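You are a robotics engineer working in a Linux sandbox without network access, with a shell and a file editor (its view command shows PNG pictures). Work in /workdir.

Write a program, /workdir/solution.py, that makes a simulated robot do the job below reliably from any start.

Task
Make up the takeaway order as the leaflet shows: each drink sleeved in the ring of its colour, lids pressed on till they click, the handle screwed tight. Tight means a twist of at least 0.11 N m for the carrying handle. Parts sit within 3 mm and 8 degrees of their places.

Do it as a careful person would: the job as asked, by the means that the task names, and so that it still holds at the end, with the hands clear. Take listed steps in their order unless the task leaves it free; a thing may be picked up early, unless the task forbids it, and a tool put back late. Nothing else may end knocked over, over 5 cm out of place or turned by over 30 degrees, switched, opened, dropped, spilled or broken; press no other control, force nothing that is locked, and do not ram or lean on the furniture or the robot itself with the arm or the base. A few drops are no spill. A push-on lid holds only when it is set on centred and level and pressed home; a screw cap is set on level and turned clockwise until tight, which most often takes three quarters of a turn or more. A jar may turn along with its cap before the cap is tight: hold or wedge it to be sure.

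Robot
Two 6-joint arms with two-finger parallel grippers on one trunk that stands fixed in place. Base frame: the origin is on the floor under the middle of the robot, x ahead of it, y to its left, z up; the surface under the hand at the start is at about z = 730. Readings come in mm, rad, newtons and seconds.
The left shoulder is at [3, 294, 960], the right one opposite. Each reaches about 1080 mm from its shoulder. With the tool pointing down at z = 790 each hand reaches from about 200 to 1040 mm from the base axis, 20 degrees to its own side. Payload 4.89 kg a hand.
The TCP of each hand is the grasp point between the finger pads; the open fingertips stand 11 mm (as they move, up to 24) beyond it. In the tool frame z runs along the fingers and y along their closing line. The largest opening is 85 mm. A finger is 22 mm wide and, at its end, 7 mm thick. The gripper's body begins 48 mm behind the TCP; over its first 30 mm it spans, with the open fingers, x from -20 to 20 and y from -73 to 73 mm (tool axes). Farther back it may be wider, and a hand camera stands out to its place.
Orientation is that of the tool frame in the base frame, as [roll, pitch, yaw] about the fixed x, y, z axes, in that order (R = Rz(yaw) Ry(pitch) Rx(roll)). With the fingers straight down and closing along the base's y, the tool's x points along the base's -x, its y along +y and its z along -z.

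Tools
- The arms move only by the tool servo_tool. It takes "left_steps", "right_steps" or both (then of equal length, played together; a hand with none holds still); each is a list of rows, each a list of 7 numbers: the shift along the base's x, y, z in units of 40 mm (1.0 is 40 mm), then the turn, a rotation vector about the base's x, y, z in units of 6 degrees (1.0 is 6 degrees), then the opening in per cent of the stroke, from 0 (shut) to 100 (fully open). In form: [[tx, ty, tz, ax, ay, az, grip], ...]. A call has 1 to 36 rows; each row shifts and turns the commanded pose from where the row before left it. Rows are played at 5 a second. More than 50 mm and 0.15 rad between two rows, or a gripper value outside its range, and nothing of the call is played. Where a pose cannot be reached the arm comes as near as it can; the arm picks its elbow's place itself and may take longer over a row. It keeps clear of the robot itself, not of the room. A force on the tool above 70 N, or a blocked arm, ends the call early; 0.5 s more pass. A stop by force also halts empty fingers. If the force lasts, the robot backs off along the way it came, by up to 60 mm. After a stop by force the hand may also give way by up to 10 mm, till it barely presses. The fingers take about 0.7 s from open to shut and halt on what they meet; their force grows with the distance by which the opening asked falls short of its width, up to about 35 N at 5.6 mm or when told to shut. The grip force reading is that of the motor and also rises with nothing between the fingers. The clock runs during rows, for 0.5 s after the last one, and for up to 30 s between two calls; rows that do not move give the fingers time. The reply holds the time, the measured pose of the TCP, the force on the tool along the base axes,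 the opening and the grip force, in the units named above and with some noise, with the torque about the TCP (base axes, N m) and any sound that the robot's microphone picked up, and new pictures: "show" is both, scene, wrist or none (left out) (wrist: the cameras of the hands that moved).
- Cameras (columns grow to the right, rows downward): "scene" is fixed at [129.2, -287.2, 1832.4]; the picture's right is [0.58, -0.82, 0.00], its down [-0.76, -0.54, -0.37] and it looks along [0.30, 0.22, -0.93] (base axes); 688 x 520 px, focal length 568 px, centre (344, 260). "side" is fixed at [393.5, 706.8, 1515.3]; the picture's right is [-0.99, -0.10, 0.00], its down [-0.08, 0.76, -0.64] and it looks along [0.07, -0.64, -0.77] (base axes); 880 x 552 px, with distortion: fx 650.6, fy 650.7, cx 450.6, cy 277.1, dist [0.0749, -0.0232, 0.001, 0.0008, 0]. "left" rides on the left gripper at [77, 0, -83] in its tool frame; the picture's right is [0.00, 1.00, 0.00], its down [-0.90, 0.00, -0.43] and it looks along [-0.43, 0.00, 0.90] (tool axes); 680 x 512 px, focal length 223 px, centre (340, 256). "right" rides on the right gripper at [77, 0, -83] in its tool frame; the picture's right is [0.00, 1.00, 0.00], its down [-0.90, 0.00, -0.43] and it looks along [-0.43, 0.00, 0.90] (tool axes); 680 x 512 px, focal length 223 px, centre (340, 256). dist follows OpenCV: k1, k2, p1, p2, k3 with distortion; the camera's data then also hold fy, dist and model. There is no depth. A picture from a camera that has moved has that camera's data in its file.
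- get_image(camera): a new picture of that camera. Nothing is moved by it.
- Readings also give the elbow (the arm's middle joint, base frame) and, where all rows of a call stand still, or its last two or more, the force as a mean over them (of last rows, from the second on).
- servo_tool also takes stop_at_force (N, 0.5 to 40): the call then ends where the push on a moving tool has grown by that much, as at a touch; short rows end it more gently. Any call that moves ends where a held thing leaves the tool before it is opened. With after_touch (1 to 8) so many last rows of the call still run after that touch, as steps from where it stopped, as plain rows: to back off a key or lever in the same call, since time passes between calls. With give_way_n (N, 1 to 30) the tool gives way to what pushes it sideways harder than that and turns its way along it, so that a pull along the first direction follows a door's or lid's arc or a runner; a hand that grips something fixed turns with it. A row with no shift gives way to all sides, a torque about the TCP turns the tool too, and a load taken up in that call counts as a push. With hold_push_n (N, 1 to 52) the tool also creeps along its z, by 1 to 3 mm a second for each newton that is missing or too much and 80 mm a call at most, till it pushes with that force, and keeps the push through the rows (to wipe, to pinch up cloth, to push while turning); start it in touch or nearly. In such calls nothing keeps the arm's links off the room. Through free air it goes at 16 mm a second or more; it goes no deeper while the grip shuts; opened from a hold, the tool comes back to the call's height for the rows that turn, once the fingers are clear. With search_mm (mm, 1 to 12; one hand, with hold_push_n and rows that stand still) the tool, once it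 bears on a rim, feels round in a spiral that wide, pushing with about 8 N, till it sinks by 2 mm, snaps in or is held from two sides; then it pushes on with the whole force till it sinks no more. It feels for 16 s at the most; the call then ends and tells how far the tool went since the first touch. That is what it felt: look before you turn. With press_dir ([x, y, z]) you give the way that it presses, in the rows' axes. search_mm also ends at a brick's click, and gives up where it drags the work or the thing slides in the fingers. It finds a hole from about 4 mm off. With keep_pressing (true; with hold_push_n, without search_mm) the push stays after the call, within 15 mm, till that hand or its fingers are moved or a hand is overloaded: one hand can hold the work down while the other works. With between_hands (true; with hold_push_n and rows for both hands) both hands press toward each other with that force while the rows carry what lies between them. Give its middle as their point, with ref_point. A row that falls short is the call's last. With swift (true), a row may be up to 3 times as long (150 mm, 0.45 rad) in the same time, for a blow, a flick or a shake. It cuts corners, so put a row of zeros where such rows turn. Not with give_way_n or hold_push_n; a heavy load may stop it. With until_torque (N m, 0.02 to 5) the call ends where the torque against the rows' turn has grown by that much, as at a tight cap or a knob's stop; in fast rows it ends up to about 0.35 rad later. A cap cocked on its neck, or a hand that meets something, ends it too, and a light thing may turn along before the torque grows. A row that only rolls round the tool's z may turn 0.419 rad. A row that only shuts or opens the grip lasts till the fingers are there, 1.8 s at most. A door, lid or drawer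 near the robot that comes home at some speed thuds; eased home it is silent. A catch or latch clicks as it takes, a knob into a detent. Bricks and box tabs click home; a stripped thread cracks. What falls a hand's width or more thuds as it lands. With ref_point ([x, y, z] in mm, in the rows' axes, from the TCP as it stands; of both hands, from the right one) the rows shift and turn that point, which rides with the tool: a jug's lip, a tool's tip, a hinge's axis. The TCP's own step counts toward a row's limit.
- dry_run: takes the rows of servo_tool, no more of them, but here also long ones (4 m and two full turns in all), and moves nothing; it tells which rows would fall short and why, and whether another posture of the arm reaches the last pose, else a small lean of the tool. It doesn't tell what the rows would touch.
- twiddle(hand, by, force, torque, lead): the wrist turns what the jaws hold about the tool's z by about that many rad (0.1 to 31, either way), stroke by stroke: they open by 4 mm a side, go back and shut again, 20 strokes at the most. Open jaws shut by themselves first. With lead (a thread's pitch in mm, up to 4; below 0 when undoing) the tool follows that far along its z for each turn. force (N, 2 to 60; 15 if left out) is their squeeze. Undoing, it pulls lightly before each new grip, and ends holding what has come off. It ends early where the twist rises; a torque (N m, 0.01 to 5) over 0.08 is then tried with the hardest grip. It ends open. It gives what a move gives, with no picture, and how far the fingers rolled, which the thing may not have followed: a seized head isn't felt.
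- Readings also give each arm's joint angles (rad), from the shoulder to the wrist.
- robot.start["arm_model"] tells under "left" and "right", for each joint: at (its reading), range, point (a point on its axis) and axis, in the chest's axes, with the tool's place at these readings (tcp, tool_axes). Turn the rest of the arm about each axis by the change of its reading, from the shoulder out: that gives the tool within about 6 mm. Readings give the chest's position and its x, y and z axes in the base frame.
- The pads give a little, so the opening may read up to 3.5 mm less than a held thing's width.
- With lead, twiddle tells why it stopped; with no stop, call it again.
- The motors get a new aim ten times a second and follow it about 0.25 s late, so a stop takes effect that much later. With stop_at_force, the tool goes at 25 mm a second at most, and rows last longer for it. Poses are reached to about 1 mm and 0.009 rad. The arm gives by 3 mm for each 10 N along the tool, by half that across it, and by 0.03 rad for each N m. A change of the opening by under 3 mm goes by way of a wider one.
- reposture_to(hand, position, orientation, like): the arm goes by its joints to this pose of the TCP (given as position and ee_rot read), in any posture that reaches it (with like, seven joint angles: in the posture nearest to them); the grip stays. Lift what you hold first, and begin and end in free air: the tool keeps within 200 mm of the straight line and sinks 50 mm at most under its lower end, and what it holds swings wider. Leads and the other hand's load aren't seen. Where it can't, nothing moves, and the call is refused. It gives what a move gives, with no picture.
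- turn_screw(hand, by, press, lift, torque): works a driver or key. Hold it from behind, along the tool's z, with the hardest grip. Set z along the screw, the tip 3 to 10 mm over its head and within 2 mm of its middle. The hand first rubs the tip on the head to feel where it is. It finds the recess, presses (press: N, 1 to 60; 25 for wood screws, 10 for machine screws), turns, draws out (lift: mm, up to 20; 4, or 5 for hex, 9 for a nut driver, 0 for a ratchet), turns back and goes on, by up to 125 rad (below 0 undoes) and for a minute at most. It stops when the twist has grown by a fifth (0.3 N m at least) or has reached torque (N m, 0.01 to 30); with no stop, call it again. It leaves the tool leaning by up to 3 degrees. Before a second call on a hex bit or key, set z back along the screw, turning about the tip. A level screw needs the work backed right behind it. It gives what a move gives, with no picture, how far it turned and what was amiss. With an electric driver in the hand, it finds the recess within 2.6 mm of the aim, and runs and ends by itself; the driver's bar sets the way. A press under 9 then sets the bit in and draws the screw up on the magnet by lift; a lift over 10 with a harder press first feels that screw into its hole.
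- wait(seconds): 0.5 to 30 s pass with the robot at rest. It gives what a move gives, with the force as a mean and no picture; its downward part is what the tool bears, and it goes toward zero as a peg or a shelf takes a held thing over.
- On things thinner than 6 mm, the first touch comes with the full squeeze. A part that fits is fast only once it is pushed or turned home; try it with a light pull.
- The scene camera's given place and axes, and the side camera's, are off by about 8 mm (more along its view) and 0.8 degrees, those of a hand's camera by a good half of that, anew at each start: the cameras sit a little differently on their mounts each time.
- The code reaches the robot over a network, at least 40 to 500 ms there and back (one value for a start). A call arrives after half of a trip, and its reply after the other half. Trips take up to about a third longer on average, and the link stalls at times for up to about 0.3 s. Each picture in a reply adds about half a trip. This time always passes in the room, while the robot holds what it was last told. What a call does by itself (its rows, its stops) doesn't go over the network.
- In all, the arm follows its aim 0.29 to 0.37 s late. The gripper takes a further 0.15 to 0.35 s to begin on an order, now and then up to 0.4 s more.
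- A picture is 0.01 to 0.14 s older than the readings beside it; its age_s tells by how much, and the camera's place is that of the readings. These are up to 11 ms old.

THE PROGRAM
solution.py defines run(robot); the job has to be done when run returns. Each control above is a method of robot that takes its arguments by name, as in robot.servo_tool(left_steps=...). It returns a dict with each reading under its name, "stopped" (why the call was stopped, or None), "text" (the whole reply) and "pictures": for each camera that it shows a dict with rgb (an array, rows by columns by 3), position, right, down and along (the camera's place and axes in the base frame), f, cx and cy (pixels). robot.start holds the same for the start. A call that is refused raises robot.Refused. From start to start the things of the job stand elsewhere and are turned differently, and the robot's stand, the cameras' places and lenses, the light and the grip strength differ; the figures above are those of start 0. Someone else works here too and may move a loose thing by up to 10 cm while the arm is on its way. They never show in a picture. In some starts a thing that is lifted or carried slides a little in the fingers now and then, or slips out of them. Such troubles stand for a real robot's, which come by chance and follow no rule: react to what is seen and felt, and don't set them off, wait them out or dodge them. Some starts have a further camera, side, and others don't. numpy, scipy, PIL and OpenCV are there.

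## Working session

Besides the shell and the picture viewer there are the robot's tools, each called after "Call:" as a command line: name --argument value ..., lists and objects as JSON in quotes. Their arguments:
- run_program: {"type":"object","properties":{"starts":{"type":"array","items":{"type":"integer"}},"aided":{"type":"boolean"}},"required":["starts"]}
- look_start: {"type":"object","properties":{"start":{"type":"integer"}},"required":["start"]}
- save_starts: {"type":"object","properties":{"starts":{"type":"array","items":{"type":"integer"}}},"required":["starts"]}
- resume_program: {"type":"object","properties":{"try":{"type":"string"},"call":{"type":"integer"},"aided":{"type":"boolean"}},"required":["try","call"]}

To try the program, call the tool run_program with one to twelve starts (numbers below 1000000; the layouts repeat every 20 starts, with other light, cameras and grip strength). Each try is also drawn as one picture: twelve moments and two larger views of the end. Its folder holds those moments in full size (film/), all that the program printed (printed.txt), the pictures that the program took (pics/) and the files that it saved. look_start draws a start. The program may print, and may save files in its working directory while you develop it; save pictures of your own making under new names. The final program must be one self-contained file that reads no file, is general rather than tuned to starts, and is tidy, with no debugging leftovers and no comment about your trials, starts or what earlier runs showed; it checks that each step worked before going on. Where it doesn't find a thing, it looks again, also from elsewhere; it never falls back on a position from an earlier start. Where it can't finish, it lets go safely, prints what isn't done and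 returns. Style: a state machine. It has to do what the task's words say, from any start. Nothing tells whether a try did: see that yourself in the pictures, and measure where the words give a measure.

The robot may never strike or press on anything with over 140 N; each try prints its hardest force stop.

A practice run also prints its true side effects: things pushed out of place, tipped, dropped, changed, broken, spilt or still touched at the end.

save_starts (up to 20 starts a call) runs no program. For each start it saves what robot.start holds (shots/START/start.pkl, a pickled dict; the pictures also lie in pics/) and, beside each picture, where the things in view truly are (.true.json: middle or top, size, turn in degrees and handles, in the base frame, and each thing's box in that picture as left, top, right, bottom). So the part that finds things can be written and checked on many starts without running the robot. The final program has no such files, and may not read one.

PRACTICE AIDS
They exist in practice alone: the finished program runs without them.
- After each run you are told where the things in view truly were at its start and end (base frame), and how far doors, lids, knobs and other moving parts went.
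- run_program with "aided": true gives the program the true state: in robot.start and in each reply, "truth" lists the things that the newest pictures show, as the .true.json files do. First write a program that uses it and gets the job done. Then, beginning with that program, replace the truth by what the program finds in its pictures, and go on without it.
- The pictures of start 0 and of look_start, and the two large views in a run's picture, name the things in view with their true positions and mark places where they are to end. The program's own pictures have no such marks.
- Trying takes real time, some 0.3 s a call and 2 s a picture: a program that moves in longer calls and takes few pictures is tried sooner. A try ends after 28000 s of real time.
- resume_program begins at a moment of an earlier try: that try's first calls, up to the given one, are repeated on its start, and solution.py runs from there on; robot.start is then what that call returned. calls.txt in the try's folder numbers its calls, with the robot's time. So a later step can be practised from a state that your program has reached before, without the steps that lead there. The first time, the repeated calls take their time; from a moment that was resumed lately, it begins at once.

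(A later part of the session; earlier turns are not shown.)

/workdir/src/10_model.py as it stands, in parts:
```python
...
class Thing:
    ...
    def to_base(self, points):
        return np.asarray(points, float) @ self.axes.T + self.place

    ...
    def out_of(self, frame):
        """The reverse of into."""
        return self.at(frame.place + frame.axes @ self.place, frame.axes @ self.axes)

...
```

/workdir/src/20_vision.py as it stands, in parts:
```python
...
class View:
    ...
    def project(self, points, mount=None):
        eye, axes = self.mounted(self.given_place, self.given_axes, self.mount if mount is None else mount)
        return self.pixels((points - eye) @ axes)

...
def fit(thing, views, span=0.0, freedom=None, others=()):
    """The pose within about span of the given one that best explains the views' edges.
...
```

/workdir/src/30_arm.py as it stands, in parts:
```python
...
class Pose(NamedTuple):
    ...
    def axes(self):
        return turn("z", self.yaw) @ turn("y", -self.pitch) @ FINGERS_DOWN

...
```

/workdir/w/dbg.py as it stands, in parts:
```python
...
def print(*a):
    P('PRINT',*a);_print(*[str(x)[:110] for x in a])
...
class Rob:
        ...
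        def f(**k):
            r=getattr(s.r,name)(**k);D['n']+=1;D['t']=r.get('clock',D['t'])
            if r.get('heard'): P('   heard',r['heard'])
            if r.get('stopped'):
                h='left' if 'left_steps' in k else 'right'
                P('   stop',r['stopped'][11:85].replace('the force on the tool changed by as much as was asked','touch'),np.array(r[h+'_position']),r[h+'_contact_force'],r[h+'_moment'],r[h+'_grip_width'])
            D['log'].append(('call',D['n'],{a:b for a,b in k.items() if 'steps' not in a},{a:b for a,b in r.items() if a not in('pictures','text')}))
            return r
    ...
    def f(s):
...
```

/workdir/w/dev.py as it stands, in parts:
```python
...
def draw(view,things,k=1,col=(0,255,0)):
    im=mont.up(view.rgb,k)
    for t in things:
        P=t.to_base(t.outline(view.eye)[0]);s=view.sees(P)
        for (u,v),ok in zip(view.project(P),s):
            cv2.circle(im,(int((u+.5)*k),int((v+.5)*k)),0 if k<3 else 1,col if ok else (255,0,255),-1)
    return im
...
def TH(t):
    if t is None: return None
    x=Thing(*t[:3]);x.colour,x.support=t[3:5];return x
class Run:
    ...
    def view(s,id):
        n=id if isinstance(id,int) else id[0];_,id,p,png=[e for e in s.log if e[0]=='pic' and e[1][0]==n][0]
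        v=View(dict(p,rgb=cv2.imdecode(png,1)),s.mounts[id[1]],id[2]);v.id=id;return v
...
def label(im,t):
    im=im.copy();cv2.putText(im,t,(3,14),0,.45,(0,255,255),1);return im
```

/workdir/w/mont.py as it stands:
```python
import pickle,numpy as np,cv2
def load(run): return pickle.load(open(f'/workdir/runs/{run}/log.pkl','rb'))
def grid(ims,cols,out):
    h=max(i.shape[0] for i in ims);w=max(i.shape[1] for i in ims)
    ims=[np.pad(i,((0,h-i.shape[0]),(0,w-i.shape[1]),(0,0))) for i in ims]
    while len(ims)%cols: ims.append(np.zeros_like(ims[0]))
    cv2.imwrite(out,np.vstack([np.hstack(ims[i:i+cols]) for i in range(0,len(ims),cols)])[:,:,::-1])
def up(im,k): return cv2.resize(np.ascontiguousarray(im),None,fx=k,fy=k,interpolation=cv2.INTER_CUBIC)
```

```bash
cd /workdir; for s in 61 63 70; do echo "== $s"; awk '/===== .* lid/{f=1} f' runs/012_start$s/out.txt | grep -E "stop|heard|press done|insert done|sight lid|take done" | awk '/inspect/{exit} {print}' | cut -c1-130 | sed 's/ hand): touch;//; s/    */ /g' | head -75 | grep -vE "stop row [0-9]+ \((left|right) +\[[ 0-9.-]+ 75[0-9]" | tail -32; done
```

```text
== 61
[685 1288] stop row 3 (right [709.4 -27.7 830.3] [0.0, 0.8, 0.2] [0.01, 0.01, -0.01] 53.1
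[691 1294] stop row 3 (right [711.1 -28.1 830.6] [0.2, 0.3, 0.8] [-0.01, 0.03, 0.01] 53.1
[699 1303] stop row 4 (right [707.9 -28.6 830.1] [-0.3, 0.1, -0.8] [-0.02, 0.01, 0.01] 53.1
[707 1312] stop row 5 (right [709.3 -27.6 830.4] [0.3, -0.5, 0.0] [0.01, 0.04, 0.01] 53.1
[713 1318] stop row 4 (right [708.8 -30.1 830.5] [-0.1, -0.3, -0.7] [-0.01, 0.0, 0.03] 53.1
[720 1326] stop row 4 (right [711.  -28.1 830.3] [0.7, -0.1, 0.4] [0.02, 0.01, -0.03] 53.1
[727 1335] heard snap
[727 1335] stop row 8 (right [705.8 -26.9 826.1] [0.8, 0.0, 0.7] [0.03, -0.01, 0.03] 53.1
[727 1335] insert done [705.8 -26.9 826.1] yaw -9 pitch 3 w 53.1 28.1 foot 71.1
[728 1337] stop row 8 (right [706.5 -26.9 825.7] [0.3, -0.1, 0.6] [-0.02, 0.02, -0.03] 53.1
[728 1337] press done [706.5 -26.9 825.7] yaw -9 pitch 3 w 53.1 27.5 foot 70.7
[731 1341] sight lid [705.3 -27.  800.8] yaw -91.0 tilt 0.4 sup 0.76 d [-0.2 -1.1 70.8] w 61.6
[764 1407] stop row 3 (left  [588.9  27.3 821.2] [-0.7, 0.7, 0.1] [0.02, -0.02, 0.01] 27.5
[764 1407] PRINT In take: stopped in row 3 (left hand): the force on the tool changed by as much as was asked; the commanded pose 
[802 1470] take done [588.5  28.2 805.7] yaw 1 pitch -1 w 10.2 30.9 foot 23.0
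[809 1481] stop row 9 (left  [589.6  27.4 800.8] [-0.7, 0.0, 0.1] [-0.01, 0.03, 0.01] 10.2
[814 1489] stop row 14 (left [588.9  26.8 794.7] [-0.4, -0.2, 0.8] [0.06, 0.0, -0.02] 10.2
[820 1496] stop row 7 (left  [589.4  27.6 802.5] [-0.3, -1.0, 1.0] [0.02, 0.02, 0.03] 10.2
[825 1504] stop row 15 (left [588.4  26.8 794.9] [-0.7, 0.1, 0.8] [-0.04, 0.01, -0.01] 10.2
[831 1511] stop row 5 (left  [591.4  28.2 804.1] [0.3, -0.1, 0.7] [0.01, -0.01, 0.0] 10.2
[837 1518] stop row 5 (left  [590.4  26.1 804.1] [0.2, -0.6, 0.8] [0.05, -0.01, -0.01] 10.2
[846 1528] stop row 6 (left  [594.3  26.4 804. ] [-0.4, 0.4, 0.0] [-0.04, -0.02, 0.0] 10.2
[855 1538] stop row 6 (left  [587. 27.4 803.9] [0.3, 0.3, -0.6] [-0.01, -0.03, 0.0] 10.2
[861 1558] stop row 25 (left [468.6  46.6 788.2] [0.1, 0.5, 0.0] [0.01, 0.0, 0.0] 10.2
[892 1616] take done [469.8  45.6 818. ] yaw -29 pitch -0 w 10.0 30.6 foot 34.5
[901 1631] stop row 15 (left [590.8  27.5 794.7] [-0.4, 0.8, 0.9] [0.05, 0.0, 0.02] 10.0
[909 1640] stop row 6 (left  [590.6  26.  804.5] [0.1, -0.2, -0.4] [0.0, 0.0, 0.02] 10.0
[917 1649] stop row 6 (left  [591.5  27.4 804.4] [-1.1, 0.7, 0.4] [0.0, 0.04, 0.0] 10.0
[924 1657] stop row 7 (left  [589.2  27.6 803.6] [0.4, 0.4, 0.2] [-0.01, -0.05, 0.03] 10.0
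[931 1667] stop row 15 (left [590.2  27.6 794.7] [0.0, -0.1, -0.6] [-0.03, 0.01, 0.0] 10.0
[935 1673] stop row 11 (left [590.5  26.4 798.8] [-0.1, 1.4, -0.9] [0.06, 0.03, 0.01] 10.0
[939 1678] stop row 6 (left  [593.5  27.2 804.6] [-0.9, 1.6, 0.9] [-0.02, -0.03, -0.01] 10.0
== 63
[578 1118] stop row 4 (right [600.4 -21.3 830.7] [0.6, -0.3, 1.0] [0.02, 0.03, 0.03] 52.3
[585 1125] stop row 4 (right [600.7 -20.1 830.9] [-0.1, 0.2, -0.1] [-0.01, -0.02, 0.04] 52.3
[591 1132] stop row 5 (right [603.3 -20.8 830.6] [0.4, -0.3, 0.8] [0.0, -0.03, 0.01] 52.3
[596 1138] stop row 7 (right [599.6 -20.  827.4] [0.0, -0.1, 2.0] [-0.01, 0.04, -0.01] 52.3
[596 1138] insert done [599.6 -20.  827.4] yaw -10 pitch 5 w 52.3 25.6 foot 72.2
[597 1140] heard snap
[597 1140] stop row 8 (right [599.7 -19.3 826. ] [-1.0, 0.2, 0.8] [-0.01, 0.0, 0.0] 52.3
[597 1140] press done [599.7 -19.3 826. ] yaw -10 pitch 5 w 52.3 25.5 foot 70.8
[600 1145] sight lid [600.3 -20.  800.8] yaw -93.1 tilt 0.8 sup 0.74 d [-0.3 -0.9 70.8] w 60.3
[611 1163] stop row 17 (right hand): touch [ 419.8 -187.7  755.9] [0.1, -0.3, -0.1] [0.01, 0.01, -0.03] 57.2
[613 1166] take done [ 421.1 -189.6  787.3] yaw 15 pitch -0 w 52.7 33.2 foot 30.6
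[619 1176] stop row 3 (right [506.2 -13.8 830.2] [0.1, 0.1, 0.7] [0.03, 0.0, -0.01] 52.7
[625 1182] stop row 4 (right [506.  -13.6 830. ] [-0.3, -1.5, 0.1] [0.03, 0.03, -0.03] 52.7
[630 1188] stop row 7 (right [507.5 -12.9 830. ] [1.0, -0.6, 1.0] [0.01, -0.01, -0.04] 52.7
[637 1196] stop row 4 (right [505.2 -14.4 830.4] [0.1, 0.5, 0.6] [0.0, 0.02, -0.06] 52.7
[641 1200] stop row 5 (right [505.9 -12.3 829.9] [0.7, -0.2, -0.6] [-0.02, -0.02, -0.01] 52.7
[646 1206] stop row 4 (right [505.8 -15.8 830. ] [0.3, 0.5, 0.4] [0.0, 0.03, -0.01] 52.7
[651 1212] stop row 4 (right [509.1 -12.3 829.9] [-0.2, -0.3, 0.2] [0.04, 0.01, -0.02] 52.7
[658 1220] heard snap
[658 1220] stop row 7 (right [504.2 -15.5 826.4] [-1.1, -0.8, -0.9] [0.0, 0.02, 0.02] 52.7
[658 1220] insert done [504.2 -15.5 826.4] yaw 29 pitch 2 w 52.7 33.0 foot 71.3
[659 1221] stop row 5 (right [504.2 -15.3 826. ] [-0.6, -0.3, -0.8] [-0.02, -0.03, -0.01] 52.7
[659 1221] press done [504.2 -15.3 826. ] yaw 29 pitch 2 w 52.7 32.8 foot 70.9
[662 1226] sight lid [503.6 -15.3 802.1] yaw -93.1 tilt 3.2 sup 0.75 d [ 0.6 -1.9 72.1] w 60.4
[664 1228] sight lid [504.  -15.1 801.8] yaw -93.2 tilt 0.7 sup 0.69 d [ 0.3 -1.5 71.8] w 60.4
[698 1293] take done [554.9  34.8 875.4] yaw -26 pitch 0 w 33.6 33.4 foot 11.4
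[700 1296] stop row 2 (left hand): the torque grew by the amount asked; the commanded pose [555.3  34.7 875.4] [0.7, -1.2, 0.1]
[706 1306] stop row 8 (left hand): the torque grew by the amount asked; the commanded pose [556. 34.5 874.6] [0.4, -1.0, -0.3
[715 1326] sight lid [505.6 -14.3 798.7] yaw -93.2 tilt 0.7 sup 0.90 d [-0.5  0.4 68.7] w 42.4
[715 1326] sight lid [510.9  88.1 798.5] yaw -93.2 tilt 0.7 sup 0.84 d [ 1.  -0.  68.5] w 42.4
[715 1326] sight lid [601.8 -19.9 798.5] yaw -93.2 tilt 0.6 sup 0.84 d [-0.3  0.8 68.5] w 42.4
[715 1326] sight lid [606.8  84.1 798.6] yaw -93.2 tilt 1.5 sup 0.84 d [-0.4  0.  68.6] w 42.4
== 70
[706 1442] stop row 11 (left [624.6  66.7 825.9] [0.6, 0.3, -1.2] [0.03, -0.01, -0.01] 53.1
[706 1442] insert done [624.6  66.7 825.9] yaw -21 pitch -0 w 53.1 42.6 foot 69.2
[707 1444] stop row 8 (left  [625.2  66.8 825.9] [-1.8, 0.6, 0.1] [0.0, 0.03, -0.03] 53.1
[707 1444] press done [625.2  66.8 825.9] yaw -21 pitch -0 w 53.1 42.2 foot 69.2
[710 1449] sight lid [623.4  67.1 800.7] yaw -89.5 tilt 0.7 sup 0.85 d [ 0.5 -0.7 70.7] w 61.6
[720 1472] stop row 18 (right hand): touch [ 522.7 -276.9  755.5] [0.5, -0.1, -0.4] [0.01, 0.05, 0.0] 57.2
[722 1476] take done [ 523.6 -277.3  784.6] yaw 1 pitch -0 w 52.5 42.1 foot 27.4
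[730 1490] stop row 3 (right [625.6 -34.7 830.5] [1.2, 0.0, 1.0] [-0.02, 0.03, 0.02] 52.5
[736 1497] stop row 3 (right [626.  -35.2 830.9] [-0.2, 0.2, 1.3] [-0.02, 0.07, -0.01] 52.5
[746 1509] stop row 4 (right [626.6 -34.8 831.1] [0.4, -0.4, 0.6] [-0.07, 0.03, 0.01] 52.5
[751 1515] heard snap
[751 1515] stop row 7 (right [624.3 -36.5 826.3] [-2.4, 1.2, -0.2] [0.03, 0.2, -0.01] 52.5
[751 1515] insert done [624.3 -36.5 826.3] yaw 23 pitch 2 w 52.5 42.1 foot 71.4
[752 1518] stop row 8 (right [625.1 -36.6 826.2] [-0.7, 1.9, 1.1] [0.11, 0.0, 0.03] 52.5
[752 1518] press done [625.1 -36.6 826.2] yaw 23 pitch 2 w 52.5 42.0 foot 71.3
[755 1522] sight lid [624.1 -37.  802.1] yaw -89.5 tilt 3.2 sup 0.76 d [ 0.8 -1.5 72.1] w 61.3
[757 1525] sight lid [624.4 -36.9 801.8] yaw -89.6 tilt 0.5 sup 0.73 d [ 0.7 -1.2 71.8] w 61.3
[764 1542] stop row 18 (right hand): touch [ 536.3 -421.6  755.6] [0.2, 0.2, 0.1] [0.01, 0.0, 0.01] 57.0
[766 1546] take done [ 537.8 -422.1  786.8] yaw -17 pitch -0 w 53.0 42.4 foot 30.0
[773 1560] stop row 4 (right [721.9 -36.3 830.8] [-0.2, -0.2, 0.4] [0.0, 0.03, 0.02] 53.0
[781 1569] stop row 4 (right [721.4 -37.3 830.7] [0.0, -0.5, 1.3] [-0.01, 0.02, 0.0] 53.0
[787 1577] stop row 4 (right [724.  -36.5 830.5] [0.5, 0.0, 1.5] [0.03, 0.04, 0.02] 53.0
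[791 1583] heard snap
[791 1583] stop row 8 (right [718.9 -35.2 826.1] [-1.7, 1.0, 0.2] [0.11, 0.24, 0.04] 52.4
[791 1583] insert done [718.9 -35.2 826.1] yaw -10 pitch 2 w 52.4 42.6 foot 70.8
[792 1585] stop row 8 (right [719.4 -35.5 825.9] [0.4, 2.5, 1.7] [0.2, 0.02, 0.02] 52.4
[792 1585] press done [719.4 -35.5 825.9] yaw -10 pitch 2 w 52.4 42.0 foot 70.6
[795 1590] sight lid [720.1 -36.1 800.8] yaw -89.5 tilt 0.3 sup 0.74 d [ 0.7 -1.3 70.8] w 59.8
[801 1606] sight lid [626.1 -36.6 799.3] yaw -89.6 tilt 0.7 sup 0.78 d [ 0.1  0.8 69.3] w 59.8
[801 1606] sight lid [624.5  67.  799.3] yaw -89.5 tilt 1.3 sup 0.70 d [ 0.5 -0.  69.3] w 59.8
[801 1606] sight lid [721.5 -36.3 799.7] yaw -89.6 tilt 1.2 sup 0.75 d [ 0.6  0.2 69.7] w 59.8
[801 1606] sight lid [720.8  68.1 799.2] yaw -89.5 tilt 1.4 sup 0.68 d [ 0.2  0.3 69.2] w 59.8
```

```bash
cd /workdir; for s in 61 63 69 70 71 78; do echo "== $s"; grep mounts runs/012_start$s/out.txt; awk '/===== .* lid/{f=1} f' runs/012_start$s/out.txt | awk '/=====/{k=0; print $3,$4,$5} /take done/{print} /check_hold lid/{if(k++<2) print} /press done/{print k, $0}' | cut -c1-130 | sed 's/    */ /g; s/check_hold lid \[[^]]*\]//' | grep -v biscuit | head -26; done
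```

```text
== 61
[38 74] mounts [-2.58, -1.82, -6.32, 0.03, 0.35, -0.46] [-1.48, 3.66, -4.03, 0.05, 0.31, 0.65]
===== left lid
[481 958] take done [460.7 278.  785.7] yaw -2 pitch -0 w 53.2 28.2 foot 28.9
[483 964]  yaw 70.1 tilt 0.3 sup 0.85 d [ 0.3 -0.4 -0.2] w 53.2
[485 966]  yaw 70.2 tilt 0.1 sup 0.84 d [ 0.5 -0.4 -0.6] w 53.2
===== left lid
[570 1102] take done [460.9 278.6 786.2] yaw -1 pitch 0 w 53.2 28.3 foot 29.5
[572 1108]  yaw 70.0 tilt 0.3 sup 0.86 d [ 0.  -0.5 -0.6] w 53.2
[574 1110]  yaw 70.0 tilt 0.2 sup 0.86 d [-0.1 -0.5 -0.6] w 53.2
6 [603 1147] press done [613.7  78.5 826. ] yaw -20 pitch -0 w 53.2 27.7 foot 69.3
===== left lid
[616 1171] take done [546.2 514.2 784.8] yaw 27 pitch -0 w 53.5 28.6 foot 28.1
[618 1178]  yaw 97.5 tilt 0.5 sup 0.78 d [ 0.1 -0.  -0.2] w 53.5
[620 1180]  yaw 97.5 tilt 0.3 sup 0.75 d [ 0.2  0.1 -0.3] w 53.5
2 [626 1190] press done [710.2  77.9 825.9] yaw 8 pitch -1 w 53.5 27.9 foot 69.2
===== right lid
[642 1219] take done [ 437.9 -371.7  786.1] yaw -13 pitch -0 w 52.9 27.5 foot 29.3
[644 1225]  yaw 114.1 tilt 2.5 sup 0.87 d [ 1.5 -0.1 -1.7] w 52.9
[644 1225]  yaw 114.1 tilt 0.1 sup 0.78 d [ 0.1 -0.1  0. ] w 52.9
4 [658 1243] press done [610.3 -25.8 825.7] yaw 24 pitch 2 w 52.9 27.1 foot 70.6
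===== right lid
[670 1266] take done [ 694.3 -444.7  786. ] yaw -14 pitch 0 w 53.1 27.4 foot 29.2
[672 1273]  yaw 80.8 tilt 2.9 sup 0.87 d [ 1.8 -0.1 -1.9] w 53.1
[672 1273]  yaw 80.8 tilt 0.3 sup 0.74 d [ 0.3 -0.1  0. ] w 53.1
10 [728 1337] press done [706.5 -26.9 825.7] yaw -9 pitch 3 w 53.1 27.5 foot 70.7
[802 1470] take done [588.5  28.2 805.7] yaw 1 pitch -1 w 10.2 30.9 foot 23.0
[892 1616] take done [469.8  45.6 818. ] yaw -29 pitch -0 w 10.0 30.6 foot 34.5
== 63
[39 74] mounts [0.16, -5.41, 8.43, -0.12, -0.17, -0.28] [-0.26, -1.36, -4.46, 0.27, -0.24, -0.19]
===== left lid
[527 1024] take done [762.1 368.3 784.8] yaw 6 pitch -0 w 53.1 32.6 foot 27.9
[529 1030]  yaw 100.6 tilt 0.4 sup 0.80 d [ 0.1  0.9 -0.4] w 53.1
[531 1032]  yaw 100.6 tilt 0.5 sup 0.84 d [ 0.7  0.5 -0.4] w 53.1
2 [535 1039] press done [605.9  83.3 826. ] yaw 11 pitch -0 w 53.1 33.3 foot 69.1
===== left lid
[548 1063] take done [618.2 417.1 785.7] yaw 13 pitch -0 w 52.9 29.2 foot 28.9
[550 1069]  yaw 67.8 tilt 0.8 sup 0.91 d [ 0.4  0.4 -0.5] w 52.9
[552 1071]  yaw 67.8 tilt 0.4 sup 0.92 d [ 0.4  0.1 -0.8] w 52.9
2 [556 1078] press done [510.1  88.  826. ] yaw -22 pitch -0 w 52.9 29.6 foot 69.2
===== right lid
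[570 1106] take done [ 522.2 -183.4  785.5] yaw 47 pitch -0 w 52.3 25.9 foot 28.7
[572 1111]  yaw 79.9 tilt 2.6 sup 0.84 d [ 1.6  0.2 -1.1] w 52.3
[572 1111]  yaw 79.9 tilt 0.1 sup 0.72 d [0.5 0.2 0. ] w 52.3
7 [597 1140] press done [599.7 -19.3 826. ] yaw -10 pitch 5 w 52.3 25.5 foot 70.8
===== right lid
[613 1166] take done [ 421.1 -189.6  787.3] yaw 15 pitch -0 w 52.7 33.2 foot 30.6
[615 1171]  yaw 119.0 tilt 2.4 sup 0.80 d [ 2.3  0.7 -1.6] w 52.7
[615 1171]  yaw 119.0 tilt 0.4 sup 0.70 d [0.8 0.6 0. ] w 52.7
10 [659 1221] press done [504.2 -15.3 826. ] yaw 29 pitch 2 w 52.7 32.8 foot 70.9
===== left handle
[698 1293] take done [554.9  34.8 875.4] yaw -26 pitch 0 w 33.6 33.4 foot 11.4
== 69
[37 67] mounts [4.54, 2.76, 2.48, -0.39, -0.28, 0.06] [3.41, 2.28, 11.96, 0.22, 0.07, -0.27]
===== left lid
[428 878] take done [526.8 209.8 785.7] yaw -9 pitch -0 w 52.9 26.0 foot 29.1
[430 882]  yaw 71.6 tilt 0.5 sup 0.88 d [ 0.7 -0.3 -0.6] w 52.9
[432 885]  yaw 71.7 tilt 0.2 sup 0.90 d [ 0.7 -0.4 -0.6] w 52.9
2 [436 892] press done [645.1  81.1 825.9] yaw -19 pitch 0 w 52.9 25.8 foot 69.3
===== left lid
[448 914] take done [581.6 418.7 785.2] yaw 15 pitch -0 w 52.9 25.8 foot 28.3
[450 920]  yaw 98.5 tilt 0.5 sup 0.75 d [ 0.4 -0.4 -0.3] w 52.9
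[452 923]  yaw 98.5 tilt 0.5 sup 0.85 d [ 0.3 -0.2 -0.6] w 52.9
2 [457 931] press done [742.2  82.4 825.9] yaw 9 pitch -0 w 52.9 26.2 foot 69.0
===== right lid
[471 958] take done [ 600.8 -325.7  786.5] yaw -4 pitch -0 w 53.0 26.1 foot 29.6
[473 964]  yaw 80.7 tilt 1.7 sup 0.97 d [ 0.2 -0.1 -0.9] w 53.0
[475 967]  yaw 80.7 tilt 1.8 sup 0.92 d [ 0.5 -0.4 -0.8] w 53.0
2 [482 976] press done [743.6 -21.5 825.8] yaw -9 pitch 0 w 52.5 25.7 foot 68.9
===== right lid
[493 998] take done [ 494.1 -345.4  785.4] yaw -8 pitch -0 w 53.2 25.9 foot 28.6
[495 1004]  yaw 113.1 tilt 1.9 sup 0.96 d [ 1.1 -0.1 -1.1] w 53.2
[497 1006]  yaw 113.1 tilt 1.5 sup 0.93 d [ 1.1 -0.3 -0.8] w 53.2
2 [503 1015] press done [646.3 -21.5 825.7] yaw 23 pitch 1 w 53.2 26.2 foot 68.9
== 70
[39 75] mounts [-2.5, 3.96, -2.94, -0.05, 0.17, -0.24] [3.02, -0.36, -2.28, 0.04, 0.19, -0.16]
===== left lid
[657 1356] take done [655.8 316.5 785.3] yaw 3 pitch -0 w 52.7 42.1 foot 28.3
[659 1362]  yaw 97.3 tilt 2.4 sup 0.77 d [-0.9 -0.8  3.7] w 52.7
[659 1362]  yaw 97.3 tilt 0.3 sup 0.79 d [-0. -1.  0.] w 52.7
7 [684 1397] press done [720.7  69.2 826. ] yaw 7 pitch 0 w 52.7 41.5 foot 69.0
===== left lid
[696 1423] take done [519.8 509.3 786.3] yaw 28 pitch 0 w 53.4 42.3 foot 29.6
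[698 1430]  yaw 69.3 tilt 0.9 sup 0.89 d [-0.7 -0.8 -0.6] w 53.4
[700 1433]  yaw 69.4 tilt 0.5 sup 0.86 d [-0.7 -0.9 -1.1] w 53.1
4 [707 1444] press done [625.2  66.8 825.9] yaw -21 pitch -0 w 53.1 42.2 foot 69.2
===== right lid
[722 1476] take done [ 523.6 -277.3  784.6] yaw 1 pitch -0 w 52.5 42.1 foot 27.4
[724 1482]  yaw 113.0 tilt 0.7 sup 0.74 d [ 3.3 -0.1 -7.7] w 52.5
[724 1482]  yaw 113.0 tilt 0.1 sup 0.67 d [ 0.2 -0.1  0. ] w 52.5
7 [752 1518] press done [625.1 -36.6 826.2] yaw 23 pitch 2 w 52.5 42.0 foot 71.3
===== right lid
[766 1546] take done [ 537.8 -422.1  786.8] yaw -17 pitch -0 w 53.0 42.4 foot 30.0
[768 1553]  yaw 79.7 tilt 1.9 sup 0.90 d [ 1.3 -0.8 -1.5] w 53.0
[768 1553]  yaw 79.7 tilt 0.5 sup 0.80 d [-0.  -0.7 -0. ] w 53.0
9 [792 1585] press done [719.4 -35.5 825.9] yaw -10 pitch 2 w 52.4 42.0 foot 70.6
== 71
[37 73] mounts [-0.71, -0.63, -7.48, -0.03, -0.2, -0.33] [2.36, -4.01, 1.1, -0.1, 0.06, -0.15]
===== right lid
[494 1003] take done [ 551.9 -190.8  785.5] yaw 11 pitch -0 w 52.6 41.8 foot 28.8
[496 1008]  yaw 107.3 tilt 1.5 sup 0.95 d [ 0.5  0.  -0.6] w 52.6
[498 1010]  yaw 107.3 tilt 1.9 sup 0.95 d [ 1.3 -0.  -0.7] w 52.6
2 [503 1019] press done [700.5 -75.1 825.8] yaw 17 pitch -0 w 52.6 42.0 foot 69.1
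===== right lid
[514 1042] take done [ 516.7 -464.8  786.8] yaw -23 pitch -0 w 53.0 41.5 foot 29.9
[516 1049]  yaw 86.9 tilt 1.1 sup 0.94 d [0.3 0.2 2.5] w 51.5
[516 1049]  yaw 86.9 tilt 0.5 sup 0.84 d [ 1. 0.2 -0. ] w 51.5
4 [530 1067] press done [796.8 -60.8 829.2] yaw -3 pitch 1 w 51.5 36.3 foot 69.8
===== left lid
[547 1098] take done [500.5 175.7 786.1] yaw -14 pitch -0 w 53.1 41.7 foot 29.1
[549 1104]  yaw 68.1 tilt 0.3 sup 0.78 d [ 1.2 -0.2 -1.1] w 53.1
[551 1106]  yaw 68.1 tilt 0.2 sup 0.81 d [ 1.1 -0.1 -1.4] w 53.1
3 [563 1122] press done [688.8  27.6 826.2] yaw -22 pitch 0 w 53.1 41.6 foot 69.2
===== left lid
[577 1148] take done [515.2 369.7 785.8] yaw 11 pitch -1 w 52.4 41.5 foot 28.8
===== left lid
[610 1209] take done [508.  376.  785.8] yaw 12 pitch 0 w 52.7 41.1 foot 28.8
===== left lid
[647 1272] take done [509.2 381.4 786.3] yaw 12 pitch -0 w 52.6 41.7 foot 29.4
[649 1278]  yaw 106.6 tilt 2.0 sup 0.70 d [ 1.3 -0.2 -1.1] w 52.6
[651 1280]  yaw 106.6 tilt 0.9 sup 0.63 d [ 1.7  0.1 -1.5] w 52.6
3 [659 1291] press done [782.1  41.9 825.9] yaw 17 pitch 0 w 52.6 41.5 foot 69.0
== 78
[39 71] mounts [3.89, -2.03, 13.03, 0.28, 0.42, -0.34] [-4.12, 0.03, 1.0, -0.11, 0.16, -0.4]
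===== left lid
[515 1067] take done [537.4 -84.  787.2] yaw -35 pitch -0 w 53.2 22.7 foot 30.5
[517 1072]  yaw 98.8 tilt 1.7 sup 0.76 d [-1.6  0.5  3.1] w 53.2
[517 1072]  yaw 98.8 tilt 0.1 sup 0.82 d [-0.8  0.7  0. ] w 53.2
7 [540 1100] press done [691.8  29.9 825.9] yaw 9 pitch 0 w 53.2 21.6 foot 69.2
===== left lid
[553 1123] take done [542.3 372.2 785.8] yaw 10 pitch -0 w 52.7 21.3 foot 28.8
[555 1129]  yaw 77.2 tilt 0.1 sup 0.82 d [-0.6  0.3 -0.3] w 52.7
[557 1131]  yaw 77.2 tilt 0.1 sup 0.81 d [-0.7  0.3 -0.4] w 52.7
2 [560 1136] press done [696.  133.5 826.2] yaw -13 pitch 1 w 52.7 20.9 foot 69.2
===== left lid
[574 1161] take done [569.6 507.8 786.1] yaw 25 pitch -0 w 53.1 21.2 foot 29.1
[576 1168]  yaw 98.2 tilt 0.1 sup 0.85 d [ 0.6  0.4 -0.1] w 53.1
[578 1170]  yaw 98.2 tilt 0.3 sup 0.83 d [ 0.9  0.4 -0.3] w 53.1
2 [581 1176] press done [792.5 129.1 825.7] yaw 8 pitch -0 w 53.1 22.0 foot 68.7
===== right lid
[596 1205] take done [ 579.9 -262.9  786.3] yaw 2 pitch -0 w 52.6 22.0 foot 29.6
[598 1211]  yaw 77.4 tilt 1.7 sup 0.94 d [ 0.9  0.4 -0.6] w 52.6
[600 1213]  yaw 77.4 tilt 1.3 sup 0.90 d [ 1.2  0.4 -1.2] w 52.6
2 [606 1222] press done [789. 26.4 825.7] yaw -13 pitch 0 w 52.6 22.1 foot 69.0
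```

```bash
cd /workdir/w; cat > t9.py <<'E'
from dev import *
for r in sys.argv[1:]:
    R=Run(r);print('==',r)
    st=[e for e in R.states if e[2]=='carry']
    for e in st:
        n0=e[1];held=TH(e[3]['held']);name=e[3]['arm']
        nxt=min([x[1] for x in R.states if x[1]>n0 and x[2] not in('insert',)] or [1e9])
        ids=sorted({f[3][0] for f in R.fits if f[2]=='check_hold' and n0<f[1]<=nxt} | {f[3][0] for f in R.fits if f[2]=='track_carrier' and n0<f[1]<=nxt})
        out=[]
        for id in ids[:2]:
            v=R.view(id);c=R.calls[id[0]][3]
            class A: place=np.array(c[name+'_position']);axes=Rotation.from_euler('xyz',c[name+'_ee_rot']).as_matrix()
            x,y,z=A.axes.T;ex=held.out_of(A)
            a=fit(ex,[v],10.0,np.array([[*z,0,0,0],[*(0.1*y),0,0,0]]))
            b=fit(a,[v],0.0,np.array([[*x,0,0,0],[*z,0,0,0],[*y,0,0,0],[0,0,0,*y]]))
            out.append('z%+.1f %.2f | %s t%+.1f %.2f w%.1f'%(((a.place-ex.place)@z),a.support,np.round((b.place-ex.place)@A.axes,1),np.degrees(np.cross(ex.axes[:,2],b.axes[:,2])@y),b.support,id[2]))
        print(n0,name[0],held.kind[:3],len(ids),'w%.1f'%R.calls[n0-1][3][name+'_grip_width'],'  ;  '.join(out))
E
python3 t9.py 012_start70 012_start71 012_start78
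```

```text
== 012_start70
49 l bis 6 w10.1 z+0.6 1.00 | [ 0.1 -0.7  0.2] t-0.4 0.97 w10.1  ;  z-2.3 0.66 | [ 3.2 -0.  -8.9] t-1.1 0.68 w10.1
95 l bis 3 w9.9 z+0.6 0.78 | [-1.  -0.6  1.4] t-0.4 0.73 w9.9  ;  z+0.7 0.80 | [-0.8 -0.7  1.9] t+0.0 0.80 w9.9
120 l pot 2 w35.2 z+4.2 0.86 | [1.8 0.3 1.7] t+0.1 0.95 w35.2  ;  z+4.4 0.89 | [2.1 0.  1.5] t+0.3 0.99 w35.2
142 r pot 2 w35.8 z+0.0 0.88 | [ 0.8  0.2 -0.7] t+0.7 0.88 w35.8  ;  z+0.0 0.94 | [ 0.8  0.  -0.8] t+0.4 0.97 w35.8
160 r pot 2 w35.9 z+1.4 0.85 | [ 1.7 -0.5 -0.4] t+0.9 0.89 w35.5  ;  z+0.9 0.79 | [ 1.9 -0.8 -1.2] t+0.4 0.96 w35.5
196 l pot 2 w35.0 z-0.4 0.95 | [ 0.4 -0.8 -0.8] t+0.2 0.94 w35.0  ;  z-0.7 0.97 | [ 0.2 -1.  -0.9] t+0.0 0.98 w35.0
214 r han 4 w33.6 z+0.4 0.79 | [ 0.6 -1.5 -0.4] t-0.1 0.82 w33.6  ;  z+0.2 0.79 | [ 0.3 -1.3 -1. ] t-0.4 0.85 w33.6
336 l sle 2 w57.0 z-0.8 0.86 | [-0.7 -0.4 -0.1] t-0.2 0.86 w57.0  ;  z-1.2 0.89 | [-0.8 -0.2 -0.4] t-0.2 0.95 w57.0
353 l sle 2 w57.2 z+0.1 0.88 | [ 0.  -0.1  0.1] t-0.0 0.88 w57.2  ;  z-0.2 0.95 | [ 0.1 -0.1 -0.4] t+0.0 0.95 w57.2
372 r sle 2 w57.1 z-0.3 0.87 | [ 0.1 -0.5 -0.3] t+0.3 0.88 w57.1  ;  z-0.4 0.90 | [ 0.4 -0.3 -0.7] t+0.4 0.90 w57.1
388 r sle 2 w57.6 z+0.3 0.85 | [ 0.6 -0.2 -0.3] t+0.3 0.85 w57.1  ;  z-0.3 0.89 | [ 0.8 -0.3 -1.1] t+0.2 0.91 w57.1
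407 r cup 3 w56.2 z+1.9 0.57 | [ 1.6 -0.4  0.9] t+0.8 0.65 w56.2  ;  z+2.2 0.56 | [ 1.8 -0.1  0.7] t+0.9 0.66 w56.2
432 r cup 0 w57.7 
462 r cup 3 w57.5 z+2.4 0.57 | [1.7 0.4 0.9] t+0.8 0.69 w57.5  ;  z+2.7 0.61 | [ 1.6 -0.2  1.2] t+1.0 0.74 w57.5
489 l cup 9 w56.3 z-1.8 0.71 | [-1.1 -0.2 -0.9] t-0.2 0.85 w56.3  ;  z-1.6 0.87 | [-0.7 -0.3 -0.9] t-0.0 0.88 w56.3
577 l cup 7 w56.1 z+3.8 0.76 | [ 1.3 -0.2  1.8] t+0.4 0.79 w56.1  ;  z+3.6 0.72 | [ 1.3 -0.1  1.6] t+0.4 0.80 w56.1
631 l cup 3 w57.1 z-1.8 0.68 | [-1.4 -0.3 -0.6] t-0.4 0.87 w57.1  ;  z-1.9 0.73 | [-1.1  0.1 -0.9] t-0.2 0.87 w57.1
657 l lid 5 w52.7 z-0.1 0.80 | [ 0.1 -1.  -0.3] t+0.1 0.81 w52.7  ;  z-0.2 0.75 | [ 0.6 -0.6 -0.9] t+0.7 0.79 w52.7
696 l lid 3 w53.4 z-2.5 0.66 | [-0.7 -0.8 -0.6] t+0.7 0.88 w53.4  ;  z-2.3 0.75 | [-0.8 -0.9 -1. ] t+0.5 0.87 w53.1
722 r lid 5 w52.5 z+0.2 0.60 | [ 2.2 -0.4 -2.2] t+3.2 0.86 w52.5  ;  z-0.4 0.64 | [ 2.  -0.9 -2.5] t+2.7 0.86 w52.5
766 r lid 5 w53.0 z-0.1 0.81 | [ 1.4 -0.8 -1.5] t+2.3 0.91 w53.0  ;  z+5.8 0.59 | [ 0.3 -1.1  5. ] t-1.0 0.66 w53.0
== 012_start71
48 r bis 2 w10.0 z-1.3 0.90 | [ 1.3  0.1 -3.8] t-0.8 0.97 w10.0  ;  z-1.8 0.66 | [-0.1 -0.7 -1.6] t-0.0 0.66 w10.0
67 r bis 2 w10.0 z+1.8 0.89 | [-0.2 -1.   2. ] t-0.0 0.90 w10.0  ;  z+2.0 0.70 | [-0.4  0.9  3.2] t+0.6 0.72 w10.0
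85 r pot 2 w35.0 z-0.2 0.92 | [ 0.2  0.5 -0.2] t+0.4 0.95 w35.0  ;  z+0.2 0.90 | [ 0.3  0.6 -0.3] t-0.1 0.92 w35.0
102 r pot 2 w35.6 z+0.3 0.92 | [ 0.4 -0.3 -0. ] t+0.3 0.93 w35.6  ;  z+0.5 0.95 | [ 0.8 -0.2 -0.4] t+0.1 0.95 w35.6
120 l pot 2 w35.8 z-0.3 0.89 | [ 0.3  0.7 -0.4] t+0.4 0.89 w35.8  ;  z+0.1 0.95 | [ 0.6  0.5 -0.4] t+0.4 0.95 w35.8
136 l pot 2 w35.7 z-1.4 0.93 | [-0.5  0.2 -0.6] t+0.5 0.90 w35.7  ;  z-1.1 0.98 | [ 0.3  0.3 -1.3] t+0.3 0.98 w35.7
156 r han 2 w33.6 z+5.1 0.88 | [ 0.4 -0.4  4.6] t+0.0 0.90 w33.1  ;  z+4.6 0.85 | [ 0.2 -0.1  3.9] t-0.2 0.86 w33.1
230 r sle 2 w57.2 z+0.4 0.82 | [0.2 0.8 0.2] t-0.1 0.82 w57.2  ;  z+0.0 0.92 | [-0.1  0.8  0.1] t-0.1 0.92 w57.2
273 r sle 0 w56.5 
303 r sle 2 w56.3 z+0.1 0.81 | [0.  0.7 0.1] t+0.0 0.81 w56.3  ;  z+0.3 0.95 | [0.2 0.6 0.1] t-0.0 0.95 w56.3
320 l sle 2 w57.5 z+0.4 0.80 | [0.2 0.7 0.3] t+0.1 0.80 w57.5  ;  z-0.3 0.88 | [-0.1  0.6 -0.3] t-0.0 0.89 w57.5
337 l sle 2 w56.8 z-1.9 0.64 | [-0.1 -1.2 -1.9] t-0.2 0.63 w56.5  ;  z-1.8 0.67 | [-0.3 -1.  -1.6] t-0.4 0.72 w56.5
352 l cup 2 w56.8 z-0.1 0.86 | [ 0.6  0.3 -0.5] t+0.3 0.85 w56.8  ;  z-0.1 0.89 | [ 0.8  0.7 -0.8] t+0.4 0.89 w56.1
374 l cup 0 w57.8 
404 l cup 3 w57.3 z+2.2 0.75 | [0.8 0.9 1.4] t+0.4 0.73 w57.3  ;  z+2.1 0.74 | [1.  0.1 1.1] t+0.6 0.74 w57.3
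427 r cup 3 w56.4 z+0.9 0.81 | [ 1.  -0.2 -0.4] t+0.2 0.85 w56.4  ;  z+1.2 0.73 | [0.2 1.3 1.1] t+0.1 0.73 w56.4
473 r cup 2 w57.5 z-0.2 0.87 | [ 0.7 -0.2 -0.5] t+0.4 0.88 w57.2  ;  z-0.4 0.91 | [ 0.5 -0.1 -0.6] t+0.4 0.93 w57.2
494 r lid 2 w52.6 z-0.2 0.93 | [ 0.5  0.  -0.5] t+1.7 0.95 w52.6  ;  z+0.7 0.93 | [ 1.3 -0.  -0.7] t+1.8 0.96 w52.6
514 r lid 3 w53.0 z+2.7 0.93 | [0.4 0.2 2.5] t+1.2 0.94 w51.5  ;  z+2.6 0.82 | [0.7 0.  1.9] t+1.8 0.92 w51.5
547 l lid 3 w53.1 z+0.5 0.70 | [ 1.2 -0.1 -1. ] t+0.5 0.78 w53.1  ;  z+0.1 0.72 | [ 1.1 -0.  -1.4] t+0.3 0.79 w53.1
577 l lid 0 w52.4 
610 l lid 0 w52.7 
647 l lid 2 w52.6 z+0.4 0.66 | [ 1.4 -0.2 -1.4] t+2.8 0.72 w52.6  ;  z+0.5 0.58 | [ 1.3  0.1 -1. ] t+0.5 0.67 w52.6
== 012_start78
48 l bis 2 w10.1 z+1.0 0.83 | [-0.4 -0.7  0.7] t-1.2 0.88 w10.1  ;  z-0.4 0.83 | [-0.8 -0.6  1.5] t+1.3 0.89 w10.1
69 l bis 2 w9.9 z-0.9 0.89 | [-0.8 -0.2  1. ] t+0.8 0.92 w9.9  ;  z-1.3 0.83 | [ 0.3 -0.2 -1.9] t-0.2 0.85 w9.9
84 l pot 2 w35.6 z+0.1 0.95 | [ 0.6 -0.2 -0.3] t+0.7 0.97 w35.6  ;  z+0.4 0.95 | [ 0.7 -0.2 -0.2] t+0.5 0.96 w35.6
100 l pot 2 w35.8 z+4.9 0.97 | [-0.6  0.4  5.8] t+0.1 0.98 w35.8  ;  z+4.9 0.99 | [-0.3  0.5  5.4] t+0.2 0.99 w35.8
119 r pot 2 w35.6 z-0.7 0.95 | [-0.2  0.3 -0.4] t+0.2 0.93 w35.6  ;  z+9.7 0.60 | [2.9 0.1 6. ] t+0.3 0.98 w35.6
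147 r pot 2 w35.6 z-0.1 0.94 | [ 0.2  0.6 -0.2] t+0.6 0.95 w35.6  ;  z-0.4 0.97 | [ 0.2  0.7 -0.6] t+0.3 0.96 w35.6
165 r han 2 w33.5 z-0.6 0.91 | [-0.3  0.8 -0.6] t-0.1 0.91 w33.5  ;  z-0.8 0.91 | [-0.1  0.9 -0.9] t-0.1 0.91 w33.5
231 r sle 2 w56.5 z-0.4 0.89 | [-0.5 -0.2  0. ] t-0.3 0.88 w56.5  ;  z-0.4 0.90 | [-0.4  0.4  0. ] t-0.2 0.91 w56.5
247 r sle 2 w56.7 z-0.6 0.84 | [-0.8  0.2  0.1] t-0.3 0.87 w56.7  ;  z-1.1 0.88 | [-1.   0.4 -0.1] t-0.2 0.93 w56.7
266 l sle 2 w57.6 z+0.5 0.70 | [ 0.8  0.  -0.1] t-0.1 0.89 w56.8  ;  z+0.6 0.66 | [ 0.9 -0.2 -0.2] t-0.2 0.97 w56.8
282 l sle 2 w56.8 z+0.3 0.87 | [ 0.1 -0.2  0.2] t-0.3 0.89 w56.8  ;  z-0.2 0.93 | [-0.1 -0.4 -0.2] t-0.3 0.93 w56.8
303 l cup 2 w57.9 z+0.5 0.91 | [ 0.7 -0.3 -0.2] t+0.1 0.92 w57.9  ;  z+0.3 0.90 | [ 0.9 -0.2 -0.4] t+0.2 0.91 w57.9
319 r cup 2 w56.8 z-0.6 0.86 | [-0.   0.4 -0.5] t+0.1 0.86 w56.8  ;  z-1.1 0.95 | [-0.2  0.4 -0.8] t+0.0 0.91 w56.8
352 l cup 2 w57.4 z-1.6 0.73 | [-0.8  0.5 -0.7] t-0.3 0.71 w57.4  ;  z-1.5 0.71 | [-0.7  0.4 -0.1] t+0.1 0.86 w57.4
380 l cup 0 w58.1 
409 l cup 9 w57.0 z-0.2 0.85 | [ 0.4 -0.7 -0.7] t-0.2 0.90 w57.0  ;  z-0.7 0.89 | [ 0.1 -0.8 -0.8] t-0.1 0.93 w57.0
493 l cup 2 w56.3 z+1.4 0.74 | [ 0.1 -0.5  1.4] t+0.2 0.75 w56.3  ;  z+0.1 0.87 | [ 0.9 -0.4 -0.7] t+0.1 0.90 w56.3
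515 l lid 5 w53.2 z-1.1 0.81 | [-0.6  0.8 -0.2] t+0.1 0.83 w53.2  ;  z-1.0 0.83 | [-0.4  0.7 -0.6] t+0.1 0.77 w53.2
553 l lid 2 w52.7 z-1.1 0.75 | [-0.6  0.3 -0.3] t+0.0 0.82 w52.7  ;  z-1.2 0.83 | [-0.6  0.4 -0.5] t-0.1 0.81 w52.7
574 l lid 2 w53.1 z+0.6 0.87 | [ 0.6  0.4 -0.1] t+0.1 0.86 w53.1  ;  z+0.8 0.82 | [ 0.8  0.4 -0.3] t+0.4 0.83 w53.1
596 r lid 2 w52.6 z+0.3 0.87 | [ 0.9  0.4 -0.7] t+1.7 0.95 w52.6  ;  z+0.2 0.87 | [ 1.2  0.5 -1.2] t+1.7 0.88 w52.6
```

```bash
cd /workdir/w; cat > t10.py <<'E'
from dev import *
ims=[]
for r,n in (('012_start70',724),('012_start70',698),('012_start61',672),('012_start61',572)):
    R=Run(r);f=[f for f in R.fits if f[1]==n and f[2]=='check_hold'][0];v=R.view(f[3][0]);t=TH(f[4])
    u,w=v.project(t.to_base([0,0,8])).astype(int)
    for im in (mont.up(v.rgb,4),draw(v,[t],4)):
        ims.append(label(im[(w-55)*4:(w+60)*4,(u-75)*4:(u+75)*4],f'{r} {n} {v.id[1]}'))
mont.grid(ims,2,'a.png')
E
python3 t10.py
```

```text
(no output)
```

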